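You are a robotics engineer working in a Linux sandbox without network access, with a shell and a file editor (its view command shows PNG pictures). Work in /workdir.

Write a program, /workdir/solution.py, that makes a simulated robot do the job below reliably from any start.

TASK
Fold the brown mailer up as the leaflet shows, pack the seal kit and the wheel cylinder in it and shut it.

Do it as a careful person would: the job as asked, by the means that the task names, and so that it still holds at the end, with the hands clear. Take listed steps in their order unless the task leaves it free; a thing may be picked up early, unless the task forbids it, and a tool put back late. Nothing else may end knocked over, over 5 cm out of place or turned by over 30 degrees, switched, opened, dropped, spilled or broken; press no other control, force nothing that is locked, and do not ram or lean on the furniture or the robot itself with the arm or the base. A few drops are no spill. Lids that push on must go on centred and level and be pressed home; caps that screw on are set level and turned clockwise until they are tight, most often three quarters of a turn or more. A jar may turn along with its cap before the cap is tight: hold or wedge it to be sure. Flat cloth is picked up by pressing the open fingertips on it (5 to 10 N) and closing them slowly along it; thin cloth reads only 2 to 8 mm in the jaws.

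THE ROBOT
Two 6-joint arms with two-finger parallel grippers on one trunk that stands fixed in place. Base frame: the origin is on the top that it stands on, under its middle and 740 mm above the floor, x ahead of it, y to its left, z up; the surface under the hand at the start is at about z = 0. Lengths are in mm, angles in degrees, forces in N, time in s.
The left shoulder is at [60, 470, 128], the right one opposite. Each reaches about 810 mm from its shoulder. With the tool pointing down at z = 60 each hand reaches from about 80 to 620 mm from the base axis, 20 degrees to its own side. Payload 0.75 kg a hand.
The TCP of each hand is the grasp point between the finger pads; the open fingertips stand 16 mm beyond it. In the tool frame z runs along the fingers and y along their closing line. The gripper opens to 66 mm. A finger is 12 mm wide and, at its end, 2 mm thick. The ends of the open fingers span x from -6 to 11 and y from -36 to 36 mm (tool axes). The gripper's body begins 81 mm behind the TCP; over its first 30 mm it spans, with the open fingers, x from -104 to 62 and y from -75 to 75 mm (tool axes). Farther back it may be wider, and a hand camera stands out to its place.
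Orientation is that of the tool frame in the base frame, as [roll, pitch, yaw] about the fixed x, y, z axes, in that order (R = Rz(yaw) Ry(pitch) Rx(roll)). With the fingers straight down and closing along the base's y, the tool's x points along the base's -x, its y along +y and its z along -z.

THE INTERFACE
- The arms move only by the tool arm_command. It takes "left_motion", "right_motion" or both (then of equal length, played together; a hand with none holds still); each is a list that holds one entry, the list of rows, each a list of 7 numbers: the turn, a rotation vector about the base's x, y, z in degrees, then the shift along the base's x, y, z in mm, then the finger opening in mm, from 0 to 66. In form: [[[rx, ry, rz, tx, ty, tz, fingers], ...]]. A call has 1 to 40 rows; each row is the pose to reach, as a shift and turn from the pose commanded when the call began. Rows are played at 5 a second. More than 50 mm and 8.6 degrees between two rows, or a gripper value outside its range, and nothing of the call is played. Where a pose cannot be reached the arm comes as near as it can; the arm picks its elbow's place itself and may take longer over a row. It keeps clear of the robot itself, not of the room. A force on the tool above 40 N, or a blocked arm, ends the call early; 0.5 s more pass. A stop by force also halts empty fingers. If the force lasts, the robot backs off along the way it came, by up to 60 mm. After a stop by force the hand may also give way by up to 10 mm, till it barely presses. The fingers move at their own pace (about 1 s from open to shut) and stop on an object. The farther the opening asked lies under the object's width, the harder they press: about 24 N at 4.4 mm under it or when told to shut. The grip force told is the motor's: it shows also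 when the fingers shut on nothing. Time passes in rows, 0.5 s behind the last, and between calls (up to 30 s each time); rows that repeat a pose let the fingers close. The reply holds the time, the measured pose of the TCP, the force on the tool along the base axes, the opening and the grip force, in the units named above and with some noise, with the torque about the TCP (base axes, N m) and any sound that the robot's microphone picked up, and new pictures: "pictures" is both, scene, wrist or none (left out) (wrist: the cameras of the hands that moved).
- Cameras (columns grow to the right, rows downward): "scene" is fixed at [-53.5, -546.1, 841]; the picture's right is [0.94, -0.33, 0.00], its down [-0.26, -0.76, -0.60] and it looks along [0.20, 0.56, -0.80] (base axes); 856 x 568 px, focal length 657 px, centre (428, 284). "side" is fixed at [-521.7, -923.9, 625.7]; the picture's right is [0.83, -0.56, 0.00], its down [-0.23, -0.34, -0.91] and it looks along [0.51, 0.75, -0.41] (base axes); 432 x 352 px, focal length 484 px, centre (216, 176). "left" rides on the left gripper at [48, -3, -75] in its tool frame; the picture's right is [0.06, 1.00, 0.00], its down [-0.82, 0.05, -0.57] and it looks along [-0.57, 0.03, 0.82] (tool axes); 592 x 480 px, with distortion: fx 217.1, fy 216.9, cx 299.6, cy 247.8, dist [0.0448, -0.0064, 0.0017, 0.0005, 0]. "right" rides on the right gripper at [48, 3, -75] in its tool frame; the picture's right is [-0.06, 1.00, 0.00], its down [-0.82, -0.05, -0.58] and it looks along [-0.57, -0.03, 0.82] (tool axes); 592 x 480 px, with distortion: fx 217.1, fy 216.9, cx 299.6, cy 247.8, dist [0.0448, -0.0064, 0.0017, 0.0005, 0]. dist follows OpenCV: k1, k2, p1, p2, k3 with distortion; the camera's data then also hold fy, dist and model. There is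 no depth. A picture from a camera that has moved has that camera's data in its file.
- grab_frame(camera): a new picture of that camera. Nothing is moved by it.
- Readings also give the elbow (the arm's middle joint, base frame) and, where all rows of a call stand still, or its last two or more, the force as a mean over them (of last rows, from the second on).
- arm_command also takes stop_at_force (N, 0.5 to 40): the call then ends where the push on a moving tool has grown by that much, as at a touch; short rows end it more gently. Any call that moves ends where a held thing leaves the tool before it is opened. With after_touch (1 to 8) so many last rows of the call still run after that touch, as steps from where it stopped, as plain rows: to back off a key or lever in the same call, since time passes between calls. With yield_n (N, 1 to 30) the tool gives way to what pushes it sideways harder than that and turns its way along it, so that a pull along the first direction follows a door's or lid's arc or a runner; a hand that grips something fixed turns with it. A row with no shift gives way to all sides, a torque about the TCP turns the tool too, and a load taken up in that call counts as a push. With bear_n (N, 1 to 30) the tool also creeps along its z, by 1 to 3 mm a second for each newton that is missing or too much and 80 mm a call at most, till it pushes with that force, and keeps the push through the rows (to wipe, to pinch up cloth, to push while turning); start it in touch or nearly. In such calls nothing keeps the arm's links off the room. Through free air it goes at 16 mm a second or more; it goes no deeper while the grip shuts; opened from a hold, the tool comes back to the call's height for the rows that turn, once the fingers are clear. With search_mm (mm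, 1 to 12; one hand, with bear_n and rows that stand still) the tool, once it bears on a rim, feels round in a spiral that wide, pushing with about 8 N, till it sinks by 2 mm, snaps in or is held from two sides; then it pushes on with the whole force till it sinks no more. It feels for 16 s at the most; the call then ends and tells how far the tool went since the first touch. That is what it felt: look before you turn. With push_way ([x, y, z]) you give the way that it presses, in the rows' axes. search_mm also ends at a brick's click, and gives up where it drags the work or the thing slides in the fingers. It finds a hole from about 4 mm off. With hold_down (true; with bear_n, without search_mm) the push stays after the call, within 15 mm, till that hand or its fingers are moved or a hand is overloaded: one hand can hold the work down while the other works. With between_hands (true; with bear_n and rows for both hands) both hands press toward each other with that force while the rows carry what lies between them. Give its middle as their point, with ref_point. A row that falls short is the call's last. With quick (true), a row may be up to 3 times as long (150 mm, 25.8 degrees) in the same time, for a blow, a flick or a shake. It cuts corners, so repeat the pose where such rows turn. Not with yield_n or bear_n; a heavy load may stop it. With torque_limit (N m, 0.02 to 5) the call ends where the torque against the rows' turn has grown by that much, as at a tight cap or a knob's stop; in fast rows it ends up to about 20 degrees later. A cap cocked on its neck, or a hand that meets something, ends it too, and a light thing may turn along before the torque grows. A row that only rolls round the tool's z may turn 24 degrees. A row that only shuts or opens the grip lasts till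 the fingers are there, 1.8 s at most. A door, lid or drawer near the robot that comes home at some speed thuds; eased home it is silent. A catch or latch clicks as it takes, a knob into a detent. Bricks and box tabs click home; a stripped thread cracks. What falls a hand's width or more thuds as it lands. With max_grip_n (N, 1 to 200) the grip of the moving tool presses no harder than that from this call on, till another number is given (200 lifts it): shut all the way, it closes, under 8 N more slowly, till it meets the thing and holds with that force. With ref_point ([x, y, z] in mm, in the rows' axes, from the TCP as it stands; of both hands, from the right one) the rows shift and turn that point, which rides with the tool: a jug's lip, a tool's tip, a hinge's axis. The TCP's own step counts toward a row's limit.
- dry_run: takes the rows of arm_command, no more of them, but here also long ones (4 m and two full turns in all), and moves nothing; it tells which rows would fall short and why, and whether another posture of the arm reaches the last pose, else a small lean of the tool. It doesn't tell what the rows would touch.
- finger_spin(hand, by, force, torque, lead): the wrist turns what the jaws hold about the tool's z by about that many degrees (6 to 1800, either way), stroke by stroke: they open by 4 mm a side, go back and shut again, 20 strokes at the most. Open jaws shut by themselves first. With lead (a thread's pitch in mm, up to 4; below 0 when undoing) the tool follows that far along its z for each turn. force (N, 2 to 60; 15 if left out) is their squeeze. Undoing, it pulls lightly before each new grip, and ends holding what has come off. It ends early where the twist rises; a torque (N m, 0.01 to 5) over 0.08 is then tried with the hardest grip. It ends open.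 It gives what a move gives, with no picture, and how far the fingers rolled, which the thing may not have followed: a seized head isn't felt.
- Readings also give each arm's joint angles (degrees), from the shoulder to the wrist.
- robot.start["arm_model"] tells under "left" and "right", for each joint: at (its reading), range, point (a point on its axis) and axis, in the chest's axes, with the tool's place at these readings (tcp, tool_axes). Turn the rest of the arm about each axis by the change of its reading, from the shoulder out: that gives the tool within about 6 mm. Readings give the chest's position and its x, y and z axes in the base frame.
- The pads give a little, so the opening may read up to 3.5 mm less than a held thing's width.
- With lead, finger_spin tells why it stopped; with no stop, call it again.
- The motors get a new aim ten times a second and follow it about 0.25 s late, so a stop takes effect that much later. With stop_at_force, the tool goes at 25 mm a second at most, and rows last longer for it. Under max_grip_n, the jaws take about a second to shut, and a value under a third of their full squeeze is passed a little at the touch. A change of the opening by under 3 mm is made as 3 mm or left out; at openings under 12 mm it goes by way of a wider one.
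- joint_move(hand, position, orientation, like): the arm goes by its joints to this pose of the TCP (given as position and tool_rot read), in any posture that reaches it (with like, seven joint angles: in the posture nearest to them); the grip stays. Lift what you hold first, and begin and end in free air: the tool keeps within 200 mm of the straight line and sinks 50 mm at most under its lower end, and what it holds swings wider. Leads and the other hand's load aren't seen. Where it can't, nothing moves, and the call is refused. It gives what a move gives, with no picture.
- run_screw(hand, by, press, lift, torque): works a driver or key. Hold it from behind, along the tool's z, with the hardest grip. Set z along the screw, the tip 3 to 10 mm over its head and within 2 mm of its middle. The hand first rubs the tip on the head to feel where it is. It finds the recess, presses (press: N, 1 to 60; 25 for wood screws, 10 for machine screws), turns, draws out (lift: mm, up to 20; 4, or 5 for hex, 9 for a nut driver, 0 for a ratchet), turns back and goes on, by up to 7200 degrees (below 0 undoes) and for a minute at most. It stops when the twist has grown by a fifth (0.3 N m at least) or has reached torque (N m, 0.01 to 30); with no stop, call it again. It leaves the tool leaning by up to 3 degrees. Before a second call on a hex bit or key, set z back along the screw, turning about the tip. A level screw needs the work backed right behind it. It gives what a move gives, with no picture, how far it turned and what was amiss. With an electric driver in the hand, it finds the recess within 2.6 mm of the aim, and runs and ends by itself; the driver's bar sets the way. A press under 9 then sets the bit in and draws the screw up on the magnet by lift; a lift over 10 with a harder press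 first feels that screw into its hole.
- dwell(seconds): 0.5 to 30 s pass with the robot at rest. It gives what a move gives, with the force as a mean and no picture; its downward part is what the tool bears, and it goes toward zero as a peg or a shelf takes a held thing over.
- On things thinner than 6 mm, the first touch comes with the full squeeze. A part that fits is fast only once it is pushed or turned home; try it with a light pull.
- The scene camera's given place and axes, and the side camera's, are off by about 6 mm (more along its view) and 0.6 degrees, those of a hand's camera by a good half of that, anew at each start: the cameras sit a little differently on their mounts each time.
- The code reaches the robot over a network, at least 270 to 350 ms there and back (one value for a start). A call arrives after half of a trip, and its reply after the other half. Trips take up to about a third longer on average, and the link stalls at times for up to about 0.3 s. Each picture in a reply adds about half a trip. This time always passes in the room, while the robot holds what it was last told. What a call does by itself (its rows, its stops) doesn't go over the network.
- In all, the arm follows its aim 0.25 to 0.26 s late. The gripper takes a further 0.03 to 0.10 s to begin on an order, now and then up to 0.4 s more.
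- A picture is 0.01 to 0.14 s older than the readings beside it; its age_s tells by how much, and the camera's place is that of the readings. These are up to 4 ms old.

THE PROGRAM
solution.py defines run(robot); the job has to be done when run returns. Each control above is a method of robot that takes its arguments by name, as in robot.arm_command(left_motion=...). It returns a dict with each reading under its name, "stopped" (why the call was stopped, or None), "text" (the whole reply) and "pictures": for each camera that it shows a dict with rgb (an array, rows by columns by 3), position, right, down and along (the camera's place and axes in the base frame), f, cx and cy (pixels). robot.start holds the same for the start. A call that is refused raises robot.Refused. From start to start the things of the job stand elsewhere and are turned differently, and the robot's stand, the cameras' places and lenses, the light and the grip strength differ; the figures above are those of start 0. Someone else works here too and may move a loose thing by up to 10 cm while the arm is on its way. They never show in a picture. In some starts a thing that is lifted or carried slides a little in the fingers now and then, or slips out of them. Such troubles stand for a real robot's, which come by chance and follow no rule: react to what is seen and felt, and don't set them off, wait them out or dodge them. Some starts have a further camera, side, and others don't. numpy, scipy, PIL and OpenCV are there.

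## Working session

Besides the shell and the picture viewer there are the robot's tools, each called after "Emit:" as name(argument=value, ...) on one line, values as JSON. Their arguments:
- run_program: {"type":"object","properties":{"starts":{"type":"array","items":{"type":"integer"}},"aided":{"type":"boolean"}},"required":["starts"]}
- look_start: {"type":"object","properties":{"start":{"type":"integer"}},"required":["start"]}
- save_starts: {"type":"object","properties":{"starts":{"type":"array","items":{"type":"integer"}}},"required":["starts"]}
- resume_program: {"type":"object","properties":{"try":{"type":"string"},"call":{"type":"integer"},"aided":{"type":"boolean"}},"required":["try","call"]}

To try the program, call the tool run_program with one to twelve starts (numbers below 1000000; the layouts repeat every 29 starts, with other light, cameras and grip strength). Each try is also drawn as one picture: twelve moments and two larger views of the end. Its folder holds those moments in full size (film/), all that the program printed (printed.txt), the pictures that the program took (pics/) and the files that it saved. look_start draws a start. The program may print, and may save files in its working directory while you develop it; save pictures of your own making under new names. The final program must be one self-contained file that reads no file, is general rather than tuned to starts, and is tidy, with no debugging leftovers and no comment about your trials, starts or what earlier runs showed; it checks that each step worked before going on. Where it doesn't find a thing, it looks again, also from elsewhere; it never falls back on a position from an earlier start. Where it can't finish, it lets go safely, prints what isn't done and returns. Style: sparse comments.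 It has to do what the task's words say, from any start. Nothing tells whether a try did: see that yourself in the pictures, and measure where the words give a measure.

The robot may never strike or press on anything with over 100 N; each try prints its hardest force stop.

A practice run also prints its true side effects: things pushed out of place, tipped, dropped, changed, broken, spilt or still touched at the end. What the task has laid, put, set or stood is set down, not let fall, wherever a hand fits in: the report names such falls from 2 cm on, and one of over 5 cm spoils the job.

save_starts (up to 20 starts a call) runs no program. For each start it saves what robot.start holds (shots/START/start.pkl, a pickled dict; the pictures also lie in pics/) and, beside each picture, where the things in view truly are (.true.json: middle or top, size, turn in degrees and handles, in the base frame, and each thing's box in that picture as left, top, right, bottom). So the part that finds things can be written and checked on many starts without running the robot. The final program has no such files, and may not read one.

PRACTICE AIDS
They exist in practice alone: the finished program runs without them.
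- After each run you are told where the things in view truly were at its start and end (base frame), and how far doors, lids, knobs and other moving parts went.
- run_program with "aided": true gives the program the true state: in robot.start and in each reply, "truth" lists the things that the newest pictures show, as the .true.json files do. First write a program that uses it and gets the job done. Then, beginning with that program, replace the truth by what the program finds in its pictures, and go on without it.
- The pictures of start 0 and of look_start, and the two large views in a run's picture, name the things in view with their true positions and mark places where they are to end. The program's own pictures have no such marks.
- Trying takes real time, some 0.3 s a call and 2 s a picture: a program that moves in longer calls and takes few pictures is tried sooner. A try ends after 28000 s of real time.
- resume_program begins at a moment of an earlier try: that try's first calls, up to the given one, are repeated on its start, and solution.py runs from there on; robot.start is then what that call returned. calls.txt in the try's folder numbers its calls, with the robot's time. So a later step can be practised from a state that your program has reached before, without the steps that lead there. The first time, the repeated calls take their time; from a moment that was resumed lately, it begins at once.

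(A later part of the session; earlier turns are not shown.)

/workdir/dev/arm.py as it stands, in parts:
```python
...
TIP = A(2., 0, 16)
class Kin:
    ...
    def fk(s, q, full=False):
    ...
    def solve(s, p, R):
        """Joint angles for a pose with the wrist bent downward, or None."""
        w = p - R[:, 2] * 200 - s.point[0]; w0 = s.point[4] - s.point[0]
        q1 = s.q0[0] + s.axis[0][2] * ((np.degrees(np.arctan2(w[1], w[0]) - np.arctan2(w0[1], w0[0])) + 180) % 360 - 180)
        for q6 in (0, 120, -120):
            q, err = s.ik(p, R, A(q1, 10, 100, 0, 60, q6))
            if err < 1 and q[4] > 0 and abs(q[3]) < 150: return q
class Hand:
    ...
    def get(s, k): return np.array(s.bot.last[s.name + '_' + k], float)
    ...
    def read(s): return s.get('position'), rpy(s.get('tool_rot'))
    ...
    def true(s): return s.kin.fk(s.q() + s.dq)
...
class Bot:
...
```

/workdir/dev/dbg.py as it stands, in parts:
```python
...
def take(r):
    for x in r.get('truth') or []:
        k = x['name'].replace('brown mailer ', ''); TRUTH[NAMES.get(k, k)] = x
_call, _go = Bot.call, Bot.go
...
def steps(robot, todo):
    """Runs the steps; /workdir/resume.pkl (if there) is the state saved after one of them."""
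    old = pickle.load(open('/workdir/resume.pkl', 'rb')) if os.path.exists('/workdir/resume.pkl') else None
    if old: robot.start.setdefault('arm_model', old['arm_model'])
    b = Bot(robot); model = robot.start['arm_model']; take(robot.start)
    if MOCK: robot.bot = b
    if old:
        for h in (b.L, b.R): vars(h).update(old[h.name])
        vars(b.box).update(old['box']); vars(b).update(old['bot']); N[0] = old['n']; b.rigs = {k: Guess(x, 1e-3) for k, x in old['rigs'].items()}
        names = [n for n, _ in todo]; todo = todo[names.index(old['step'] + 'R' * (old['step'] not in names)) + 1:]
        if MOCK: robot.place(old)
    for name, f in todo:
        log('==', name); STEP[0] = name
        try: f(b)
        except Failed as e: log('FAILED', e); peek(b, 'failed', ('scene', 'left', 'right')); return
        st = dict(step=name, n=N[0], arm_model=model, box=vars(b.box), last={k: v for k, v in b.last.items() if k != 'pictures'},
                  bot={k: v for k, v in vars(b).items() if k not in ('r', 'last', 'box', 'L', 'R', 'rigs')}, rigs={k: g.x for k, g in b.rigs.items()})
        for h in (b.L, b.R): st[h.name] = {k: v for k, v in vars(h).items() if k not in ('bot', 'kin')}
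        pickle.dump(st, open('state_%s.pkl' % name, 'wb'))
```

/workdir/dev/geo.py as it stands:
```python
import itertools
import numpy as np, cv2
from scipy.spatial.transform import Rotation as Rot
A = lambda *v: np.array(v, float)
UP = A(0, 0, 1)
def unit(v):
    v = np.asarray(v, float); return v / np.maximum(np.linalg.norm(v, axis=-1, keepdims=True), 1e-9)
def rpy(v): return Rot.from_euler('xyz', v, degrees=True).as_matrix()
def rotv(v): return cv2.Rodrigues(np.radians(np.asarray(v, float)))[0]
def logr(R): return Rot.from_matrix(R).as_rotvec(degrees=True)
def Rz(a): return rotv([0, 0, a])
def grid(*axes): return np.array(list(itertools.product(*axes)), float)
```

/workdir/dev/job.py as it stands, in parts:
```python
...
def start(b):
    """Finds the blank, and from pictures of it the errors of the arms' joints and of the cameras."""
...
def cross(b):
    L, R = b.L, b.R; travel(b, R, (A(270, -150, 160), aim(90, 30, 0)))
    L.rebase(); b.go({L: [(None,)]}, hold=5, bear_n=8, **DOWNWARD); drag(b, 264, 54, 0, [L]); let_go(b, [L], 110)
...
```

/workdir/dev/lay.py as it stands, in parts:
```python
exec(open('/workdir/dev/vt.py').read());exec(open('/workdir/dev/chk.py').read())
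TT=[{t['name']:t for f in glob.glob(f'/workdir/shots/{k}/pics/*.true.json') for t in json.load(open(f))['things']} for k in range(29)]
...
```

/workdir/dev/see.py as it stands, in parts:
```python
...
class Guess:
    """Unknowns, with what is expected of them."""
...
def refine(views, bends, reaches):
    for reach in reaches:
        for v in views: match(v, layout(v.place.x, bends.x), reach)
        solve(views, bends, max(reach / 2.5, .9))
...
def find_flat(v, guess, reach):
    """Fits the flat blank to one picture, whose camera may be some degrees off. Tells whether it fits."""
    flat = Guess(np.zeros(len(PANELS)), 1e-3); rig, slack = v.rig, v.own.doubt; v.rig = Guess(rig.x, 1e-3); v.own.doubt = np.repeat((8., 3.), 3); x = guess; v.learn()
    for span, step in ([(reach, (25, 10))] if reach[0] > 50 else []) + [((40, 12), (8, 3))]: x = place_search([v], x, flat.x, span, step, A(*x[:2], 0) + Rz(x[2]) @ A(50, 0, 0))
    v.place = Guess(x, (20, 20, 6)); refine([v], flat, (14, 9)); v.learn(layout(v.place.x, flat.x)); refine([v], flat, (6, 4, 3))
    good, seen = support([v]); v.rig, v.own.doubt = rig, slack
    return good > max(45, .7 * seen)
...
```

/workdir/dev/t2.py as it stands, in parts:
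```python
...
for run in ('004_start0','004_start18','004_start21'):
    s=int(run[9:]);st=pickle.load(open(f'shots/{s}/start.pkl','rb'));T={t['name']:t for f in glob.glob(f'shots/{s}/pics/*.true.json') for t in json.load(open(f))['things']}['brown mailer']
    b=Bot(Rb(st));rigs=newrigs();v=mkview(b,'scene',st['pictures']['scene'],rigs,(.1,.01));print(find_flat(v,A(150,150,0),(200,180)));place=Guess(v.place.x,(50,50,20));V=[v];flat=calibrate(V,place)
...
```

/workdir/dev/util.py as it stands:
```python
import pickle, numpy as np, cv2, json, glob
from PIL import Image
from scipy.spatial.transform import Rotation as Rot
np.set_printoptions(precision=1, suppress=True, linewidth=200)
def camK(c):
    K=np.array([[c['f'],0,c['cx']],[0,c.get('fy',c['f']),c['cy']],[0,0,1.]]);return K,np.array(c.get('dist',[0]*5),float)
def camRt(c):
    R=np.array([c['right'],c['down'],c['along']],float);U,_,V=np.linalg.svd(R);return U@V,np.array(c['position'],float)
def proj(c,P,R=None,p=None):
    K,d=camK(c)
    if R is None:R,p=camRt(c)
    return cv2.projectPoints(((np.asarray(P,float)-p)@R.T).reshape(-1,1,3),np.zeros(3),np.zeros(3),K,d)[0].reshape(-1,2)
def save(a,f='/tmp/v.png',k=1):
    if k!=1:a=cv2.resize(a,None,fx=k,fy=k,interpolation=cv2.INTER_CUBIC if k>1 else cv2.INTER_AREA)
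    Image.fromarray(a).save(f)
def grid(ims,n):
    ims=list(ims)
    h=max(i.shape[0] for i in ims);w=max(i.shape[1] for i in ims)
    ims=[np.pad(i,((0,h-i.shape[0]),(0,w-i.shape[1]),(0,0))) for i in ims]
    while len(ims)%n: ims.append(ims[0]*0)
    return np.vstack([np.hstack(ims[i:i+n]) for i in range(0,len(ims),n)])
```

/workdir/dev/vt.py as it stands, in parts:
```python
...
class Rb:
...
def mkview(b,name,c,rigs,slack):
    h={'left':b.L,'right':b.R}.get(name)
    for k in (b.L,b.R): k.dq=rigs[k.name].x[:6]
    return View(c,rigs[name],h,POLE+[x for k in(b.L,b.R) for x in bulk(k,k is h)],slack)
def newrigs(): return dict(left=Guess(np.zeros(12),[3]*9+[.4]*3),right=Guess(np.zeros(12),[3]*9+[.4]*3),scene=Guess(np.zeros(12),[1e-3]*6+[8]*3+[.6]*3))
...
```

```bash
cd /workdir; cat > dev/t3.py <<'E'
exec(open('/workdir/dev/vt.py').read());from scipy.optimize import least_squares
np.set_printoptions(precision=2)
def load(run):
    s=int(run.split('start')[1])%29;st=pickle.load(open(f'shots/{s}/start.pkl','rb'));T={t['name']:t for f in glob.glob(f'shots/{s}/pics/*.true.json') for t in json.load(open(f))['things']}['brown mailer'];T=A(*T['centre'][:2],T['yaw']+90)
    b=Bot(Rb(st));rigs=newrigs();D=[];flat=Guess(np.zeros(17),1e-3);qp={}
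    for f in sorted(glob.glob(f'runs/{run}/*tour*.pkl')):
        r,b.last=pickle.load(open(f,'rb'));h=f[:-4].split('_')[-1]
        if h=='scene': continue
        v=mkview(b,h,r['pictures'][h],rigs,(30,10));ok=find_flat(v,T,(40,12));v.rig=Guess(np.zeros(12),1e-3);v.place=Guess(T,1e-3)
        for tol in(30,8,3,1): solve([v],flat,tol)
        refine([v],flat,(3,3));C,cols=solve([v],flat,.9);C=C[np.ix_(cols[v.own],cols[v.own])]
        p,R,J,pt=v.hand.kin.fk(v.q,True);ax=J[3:].T;c=p-R[:,2]*110+R[:,0]*-10;ms=[(1.,c,6),(.8,(pt[2]+pt[4])/2,3),(.8,(pt[1]+pt[2])/2,2)]
        g=np.array([sum(w*np.cross(c-pt[j],A(0,0,-1))@ax[j] for w,c,n in ms if j<n) for j in range(6)])/300
        D.append(dict(h=h,v=v,R=v.R,p=v.p,W=np.linalg.cholesky(np.linalg.inv(C+np.diag(np.repeat((.2,.06),3)**2))).T,g=g,dir=np.sign(v.q-qp.get(h,v.hand.kin.q0))));qp[h]=v.q
    return T,D
for run in sys.argv[1:]:
    T,D=load(run)
    for model in('dq','g','dir','base','links','sg'):
        def f(x,full=False):
            r=[];E=[];Y=x[3:].reshape(2,-1)
            for d in D:
                y=Y[int(d['h']=='right')];v=d['v'];e=y[12:];k=v.hand.kin
                dq=y[:6]+e[:6]*{'g':d['g'],'dir':d['dir']*.3,'sg':np.tanh(d['g']*30)*.3}.get(model,0)
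                p,R,J,pt=k.fk(v.q+dq,True)
                if model=='links': p=p+(pt[2]-pt[1])*e[0]*.005+(pt[4]-pt[2])*e[1]*.005+R@e[2:5]
                if model=='base': Q=rotv(e[3:6]*.4);p=Q@(p-pt[0])+pt[0]+e[:3]*3;R=Q@R
                Rc,pc=R@rotv(y[9:12])@v.mount[0],p+R@(v.mount[1]+y[6:9]);c=A(*T[:2],0);Rw,pw=Rz(x[2])@d['R'],Rz(x[2])@(d['p']-c)+c+A(*x[:2],0);tip=p+R@TIP
                e=np.r_[pw+Rw@Rc.T@(tip-pc)-tip,logr(Rw@Rc.T)];r.append(d['W']@e);E.append(e)
            return np.array(E) if full else np.r_[np.concatenate(r),(Y/np.r_[[3]*9,[.4]*3,[1]*6]).ravel(),x[:3]/20]
        s=least_squares(f,np.zeros(39));E=f(s.x,True);Y=s.x[3:].reshape(2,-1);print(run,model,'cost %.0f'%s.cost,'rms',np.sqrt((E**2).mean(0)),'blank',s.x[:3],Y[0,12:],Y[1,12:])
E
python3 dev/t3.py 077_start10 077_start29
```

```text
077_start10 dq cost 260 rms [1.79 1.6  1.13 0.36 0.51 0.22] blank [-5.35  1.37  0.19] [-0.  0.  0. -0.  0.  0.] [0. 0. 0. 0. 0. 0.]
077_start10 g cost 164 rms [1.37 1.48 0.86 0.41 0.35 0.16] blank [-4.24  0.34  0.22] [-0.   -0.49  0.11 -1.71  0.4  -0.75] [-0.   -0.14 -0.05 -0.08  0.67  0.14]
077_start10 dir cost 145 rms [1.56 1.25 0.89 0.32 0.42 0.21] blank [-4.11  3.33  0.29] [ 0.48 -0.11  0.29  0.12  0.18  0.56] [-0.24 -0.48  0.04  0.58 -0.5  -0.42]
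077_start10 base cost 19 rms [0.32 0.31 0.31 0.07 0.06 0.05] blank [-4.33  0.41  0.08] [ 0.04 -0.9  -0.    0.15 -2.33 -0.03] [-0.01  0.89 -0.19 -0.56 -1.56  0.05]
077_start10 links cost 170 rms [1.85 1.01 0.5  0.25 0.5  0.16] blank [-3.91  1.78  0.24] [ 2.4  -0.01 -0.51 -0.    0.45 -0.  ] [ 0.92  2.09 -0.16  0.07  0.89  0.  ]
077_start10 sg cost 177 rms [1.55 1.47 0.99 0.35 0.41 0.18] blank [-5.03  0.45  0.21] [-0.   -1.53  0.   -0.8  -0.01 -0.91] [-0.    0.02 -0.    0.42  0.77  0.67]
077_start29 dq cost 41 rms [0.7  0.4  0.43 0.09 0.19 0.07] blank [ 1.49  1.68 -0.57] [ 0.  0. -0.  0.  0. -0.] [0. 0. 0. 0. 0. 0.]
077_start29 g cost 32 rms [0.57 0.39 0.31 0.09 0.18 0.06] blank [ 1.73  1.62 -0.56] [-0.   -0.06  0.07 -0.11  0.48 -0.16] [ 0.   -0.04  0.11  0.02  0.35  0.2 ]
077_start29 dir cost 27 rms [0.55 0.36 0.34 0.09 0.17 0.06] blank [ 1.89  1.95 -0.54] [ 0.04  0.22  0.25 -0.04  0.02  0.23] [-0.02  0.01  0.21  0.22 -0.03 -0.11]
077_start29 base cost 10 rms [0.25 0.34 0.26 0.07 0.09 0.03] blank [ 1.67  1.26 -0.6 ] [-0.04 -0.33 -0.38 -0.04 -0.78 -0.05] [ 0.03  0.32 -0.29  0.01 -0.77 -0.02]
077_start29 links cost 36 rms [0.68 0.36 0.24 0.07 0.19 0.06] blank [ 1.73  2.06 -0.54] [ 0.   -0.12 -0.27 -0.06  0.2  -0.  ] [ 0.09  0.76 -0.23  0.18  0.34  0.  ]
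077_start29 sg cost 31 rms [0.64 0.34 0.35 0.09 0.16 0.06] blank [ 1.57  1.42 -0.57] [-0.   -0.45 -0.   -0.05  0.1  -0.2 ] [0.   0.   0.01 0.18 0.37 0.38]
```

```bash
cd /workdir; ls; cat b.sh; wc -l dev/*.py
```

```text
__pycache__
a.sh
b.sh
dev
l.sh
mock.py
pics
rs.py
runs
shots
solution.py
start0
v.py
#!/bin/bash
cd /workdir; cat dev/geo.py dev/box.py dev/arm.py dev/see.py dev/dbg.py "$@" > solution.py; python3 -m py_compile solution.py
  131 dev/arm.py
   35 dev/box.py
   12 dev/c.py
   30 dev/cal4.py
   49 dev/chk.py
   66 dev/dbg.py
   13 dev/e10.py
   12 dev/geo.py
  369 dev/job.py
   15 dev/lay.py
   71 dev/lib0.py
   72 dev/plan.py
  176 dev/see.py
    8 dev/t1.py
   14 dev/t2.py
   30 dev/t3.py
   10 dev/tab.py
   21 dev/util.py
   23 dev/vt.py
    6 dev/x1.py
   17 dev/x2.py
 1180 total
```

```bash
cd /workdir; cat dev/geo.py dev/box.py dev/arm.py
```

```text
import itertools
import numpy as np, cv2
from scipy.spatial.transform import Rotation as Rot
A = lambda *v: np.array(v, float)
UP = A(0, 0, 1)
def unit(v):
    v = np.asarray(v, float); return v / np.maximum(np.linalg.norm(v, axis=-1, keepdims=True), 1e-9)
def rpy(v): return Rot.from_euler('xyz', v, degrees=True).as_matrix()
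def rotv(v): return cv2.Rodrigues(np.radians(np.asarray(v, float)))[0]
def logr(R): return Rot.from_matrix(R).as_rotvec(degrees=True)
def Rz(a): return rotv([0, 0, a])
def grid(*axes): return np.array(list(itertools.product(*axes)), float)
def mirrored(half): return half + [(u, -v) for u, v in half[::-1] if v]
def panels():
    """name: (parent, point on the crease, way in which the flat panel points, outline)"""
    P = dict(base=(None, (0, 0), (1, 0), mirrored([(-51.5, 88.2), (51.5, 88.2)])),
             front=('base', (-51.5, 0), (-1, 0), mirrored([(-106, 0), (-109, 7.4), (-116.6, 10.5), (-116.6, 85), (-51.5, 85)])),
             back=('base', (51.5, 0), (1, 0), mirrored([(51.5, 85), (116.5, 85)])),
             lid=('back', (116.5, 0), (1, 0), mirrored([(116.5, 77), (216.1, 77)])),
             tuck=('lid', (216.1, 0), (1, 0), mirrored([(216.1, 72.6), (255, 72.4), (263, 70), (268.5, 65.6), (272.3, 60), (274.2, 52)])))
    ear = [(54.5, 85), (58, 132.3), (98.4, 132.3), (113, 106.3), (114.8, 85)]
    wing = [(120, 77), (124.5, 97.7), (131.8, 108.4), (141, 118), (150.7, 126), (160.3, 132.8), (189.5, 132.9), (209, 77)]
    band = lambda w0, v0, w1, v1: [(-w0, v0), (-w1, v1), (w1, v1), (w0, v0)]
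    for s, n in ((1, 'L'), (-1, 'R')):
        for name, parent, v, poly in (('fear', 'front', 85, [(-u, v) for u, v in ear]), ('bear', 'back', 85, ear), ('wing', 'lid', 77, wing),
                                      ('outer', 'base', 88.2, band(52.9, 88.2, 52.9, 153.2)), ('top', 'outer' + n, 153.2, band(48.7, 153.2, 48.7, 160)),
                                      ('inner', 'top' + n, 160, band(48.7, 160, 45.7, 223))):
            P[name + n] = (parent, (0, s * v), (0, s), [(u, s * v) for u, v in poly])
    return P
PANELS = panels()
class Mailer:
    """Pose and crease angles. Its frame: origin under the middle of the floor, u toward the lid, v to the left."""
    def __init__(s):
        s.p, s.yaw, s.angle = np.zeros(3), 0., dict.fromkeys(PANELS, 0.)
    def at(s, *p): return s.p + Rz(s.yaw) @ A(*p)
    def way(s, *p): return Rz(s.yaw) @ A(*p)
    def local(s, p): return (p - s.p) @ Rz(s.yaw)
    def aim(s, heading, tilt, roll=0): return aim(heading + s.yaw, tilt, roll)
    def frames(s, **angle):
        F = {}
        for name, (parent, at, out, _) in PANELS.items():
            if parent is None: F[name] = Rz(s.yaw), s.p; continue
            R, t = F[parent]; h = A(*at, 1.5); Q = rotv(A(out[1], -out[0], 0) * angle.get(name, s.angle[name]))
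            F[name] = R @ Q, t + R @ (h - Q @ h)
        return F
    def on(s, name, u, v, z=1.5, **angle):
        R, t = s.frames(**angle)[name]; return R @ A(u, v, z) + t
def frame(z, x):
    z = unit(z); x = unit(np.asarray(x, float) - z * np.dot(x, z))
    return np.column_stack([x, np.cross(z, x), z])
DOWN = frame([0, 0, -1], [-1, 0, 0])
def aim(heading, tilt, roll=0):
    """Fingers lean by tilt from straight down toward heading; at roll 0 they close across that heading."""
    return Rz(heading) @ rotv([0, -tilt, 0]) @ Rz(roll) @ DOWN
JOINTS = [0, 1, 3, 4, 5, 6]
TIP = A(2., 0, 16)
class Kin:
    def __init__(s, m, chest):
        s.q0 = A(*m['at'])[JOINTS]; s.range = np.array(m['range'], float)[JOINTS]
        s.axis = [unit(m['axis'][j]) for j in JOINTS]; s.point = [A(*m['point'][j]) + chest for j in JOINTS]
        s.tcp = A(*m['tcp']) + chest
        U, _, V = np.linalg.svd(np.array(m['tool_axes'], float).T); s.tool = U @ V
    def fk(s, q, full=False):
        R, t, ax, pt = np.eye(3), np.zeros(3), [], []
        for a0, p0, d in zip(s.axis, s.point, q - s.q0):
            a, p = R @ a0, R @ p0 + t; ax.append(a); pt.append(p)
            Q = rotv(a * d); R = Q @ R; t = Q @ (t - p) + p
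        p, R = R @ s.tcp + t, R @ s.tool
        if not full: return p, R
        ax, pt = np.array(ax), np.array(pt)
        return p, R, np.r_[np.radians(np.cross(ax, p - pt)).T, ax.T], pt
    def ik(s, p, R, q, turn=3):
        W = A(1, 1, 1, turn, turn, turn)
        for _ in range(60):
            p1, R1, J, _ = s.fk(q, True)
            e = np.r_[p - p1, np.degrees(cv2.Rodrigues(R @ R1.T)[0].ravel())] * W
            if np.abs(e).max() < .02: break
            J = J * W[:, None]; d = np.linalg.solve(J.T @ J + np.eye(6) * .01, J.T @ e)
            q = np.clip(q + d * min(1, 15 / np.abs(d).max()), *s.range.T)
        return q, np.abs(e).max()
    def solve(s, p, R):
        """Joint angles for a pose with the wrist bent downward, or None."""
        w = p - R[:, 2] * 200 - s.point[0]; w0 = s.point[4] - s.point[0]
        q1 = s.q0[0] + s.axis[0][2] * ((np.degrees(np.arctan2(w[1], w[0]) - np.arctan2(w0[1], w0[0])) + 180) % 360 - 180)
        for q6 in (0, 120, -120):
            q, err = s.ik(p, R, A(q1, 10, 100, 0, 60, q6))
            if err < 1 and q[4] > 0 and abs(q[3]) < 150: return q
class Hand:
    def __init__(s, bot, name):
        s.bot, s.name = bot, name
        s.kin = Kin(bot.last['arm_model'][name], A(0, 0, round(bot.last['chest position'][2])))
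        s.dq = np.zeros(6); s.way = np.zeros(6); s.bias = np.zeros(6)
        s.drag = A(.22, 1., .45, .12, .18, .05); s.doubt = np.array([np.diag([.1, (.35 * f) ** 2]) for f in s.drag]); s.learnt = s.q()
        s.aim = s.q(); s.cmd = s.kin.fk(s.aim + s.lead(s.aim))
        s.grip = float(np.clip(round(s.width()), 0, 66))
    def get(s, k): return np.array(s.bot.last[s.name + '_' + k], float)
    def width(s): return float(s.get('gripper_width'))
    def read(s): return s.get('position'), rpy(s.get('tool_rot'))
    def q(s):
        q = s.get('joint angles')[JOINTS]; p, R, J, _ = s.kin.fk(q, True); J = J[:3]
        return q + J.T @ np.linalg.solve(J @ J.T + np.eye(3) * .3, s.get('position') - p)
    def true(s): return s.kin.fk(s.q() + s.dq)
    def tip(s, off=TIP):
        p, R = s.true(); return p + R @ off
    def lead(s, q):
        """How far the command has to run ahead of each joint: sag under the arm's weight and friction."""
        r = s.stretch(q)
        return A(0, -.55 * r, -.45, 0, -.05, 0) + s.drag * s.way * A(1, .35 + .75 * r, 1, 1, 1, 1) + s.bias
    def stretch(s, q):
        pt = s.kin.fk(q, True)[3]; return np.linalg.norm(pt[4, :2] - pt[0, :2]) / 450
    def learn(s):
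        """Takes what the joints still lack, at rest in free air, into the estimates of sag and friction."""
        q = s.q(); miss = s.aim - q; moved = np.abs(q - s.learnt).max()
        for j, w in enumerate(s.way * A(1, .35 + .75 * s.stretch(q), 1, 1, 1, 1)):
            P = s.doubt[j] + np.diag([.02 + min(moved, 40) * .002, .0005]); H = A(1, w); K = P @ H / (H @ P @ H)
            s.bias[j] += K[0] * miss[j]; s.drag[j] = np.clip(s.drag[j] + K[1] * miss[j], 0, 2); s.doubt[j] = P - np.outer(K, H @ P)
        s.aim = s.learnt = q
    def rebase(s):
        s.cmd = s.read(); s.aim = s.q(); s.way = np.zeros(6); s.bias = np.zeros(6)
    def sunk(s, by): s.cmd = s.cmd[0] + by, s.cmd[1]
    def aimed(s, off=TIP):
        p, R = s.kin.fk(s.aim + s.dq); return p + R @ off, R
    def rows(s, way, speed, turn, off):
        p, R = s.aimed(off); q = s.aim + s.dq; g = s.grip; out = []
        for w in way:
            w = (*w, None, None)
            p1 = p if w[0] is None else np.asarray(w[0], float); R1 = R if w[1] is None else w[1]; g1 = g if w[2] is None else w[2]
            d = logr(R1 @ R.T)
            n = max(1, int(np.ceil(max(np.linalg.norm(p1 - p) / speed, np.linalg.norm(d) / turn) - 1e-3)))
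            for k in range(1, n + 1):
                Rk = rotv(d * k / n) @ R; pk = p + (p1 - p) * k / n
                q, err = s.kin.ik(pk - Rk @ off, Rk, q)
                if err > 1: raise ValueError('unreachable %s %s %s' % (s.name, pk, q))
                out.append((q - s.dq, g + (g1 - g) * k / n))
            p, R, g = p1, R1, g1
        return out
    def swing(s, p, R, grip, off, speed=40, turn=7.):
        """Rows to a pose far off: the point goes straight, the wrist turns the way its joints allow."""
        q0, q1 = s.aim + s.dq, s.kin.solve(p - R @ off, R); p0 = s.aimed(off)[0]
        if q1 is None: raise ValueError('unreachable %s %s' % (s.name, p))
        Rs = [s.kin.fk(q0 + (q1 - q0) * t)[1] for t in np.linspace(0, 1, 9)]
        return [(p0 + (p - p0) * k / 8, Rs[k], grip) for k in range(1, 9)] if abs(q1 - q0)[3:].max() > 60 else [(p, R, grip)]
    def play(s, rows):
        p0, R0 = s.cmd; out = []
        for q, s.grip in rows:
            s.way = np.clip(s.way + (q - s.aim) / .08, -1, 1); s.aim = q
            p, R = s.kin.fk(q + s.lead(q)); step, turn = p - s.cmd[0], logr(R @ s.cmd[1].T)
            k = 1 / max(1, np.linalg.norm(step) / 49, np.linalg.norm(turn) / 8.5)
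            s.cmd = p, R = s.cmd[0] + k * step, rotv(k * turn) @ s.cmd[1]
            out.append([*map(float, logr(R @ R0.T)), *map(float, p - p0), float(s.grip)])
        return [out]
class Bot:
    def __init__(s, robot):
        s.r = robot; s.last = robot.start; s.box = Mailer()
        s.L, s.R = Hand(s, 'left'), Hand(s, 'right')
    def call(s, name, **a):
        r = getattr(s.r, name)(**a)
        if 'left_position' in r: s.last = r
        return r
    def go(s, ways, speed=30, turn=6.5, hold=1, off=TIP, **kw):
        rows = {h: h.rows(w, speed, turn, off[h] if isinstance(off, dict) else off) for h, w in ways.items()}
        n = max(len(v) for v in rows.values()) + hold
        for v in rows.values(): v += [v[-1]] * (n - len(v))
        for i in range(0, n, 40):
            r = s.call('arm_command', **{h.name + '_motion': h.play(v[i:i + 40]) for h, v in rows.items()}, **kw)
            if r['stopped']:
                for h in (s.L, s.R): h.rebase()
                break
        return r
    def settle(s, goals, off=TIP, tol=1., n=3):
        for _ in range(n):
            bad = {h: [g] for h, g in goals.items() if np.linalg.norm(h.tip(off) - g[0]) > tol}
            for h in goals: h.learn()
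            if not bad: break
            s.go(bad, off=off)
    def resync(s, h):
        h.cmd = p, R = h.kin.fk(h.aim + h.lead(h.aim))
        s.call('joint_move', hand=h.name, position=[*map(float, p)], orientation=[*map(float, Rot.from_matrix(R).as_euler('xyz', degrees=True))])
```

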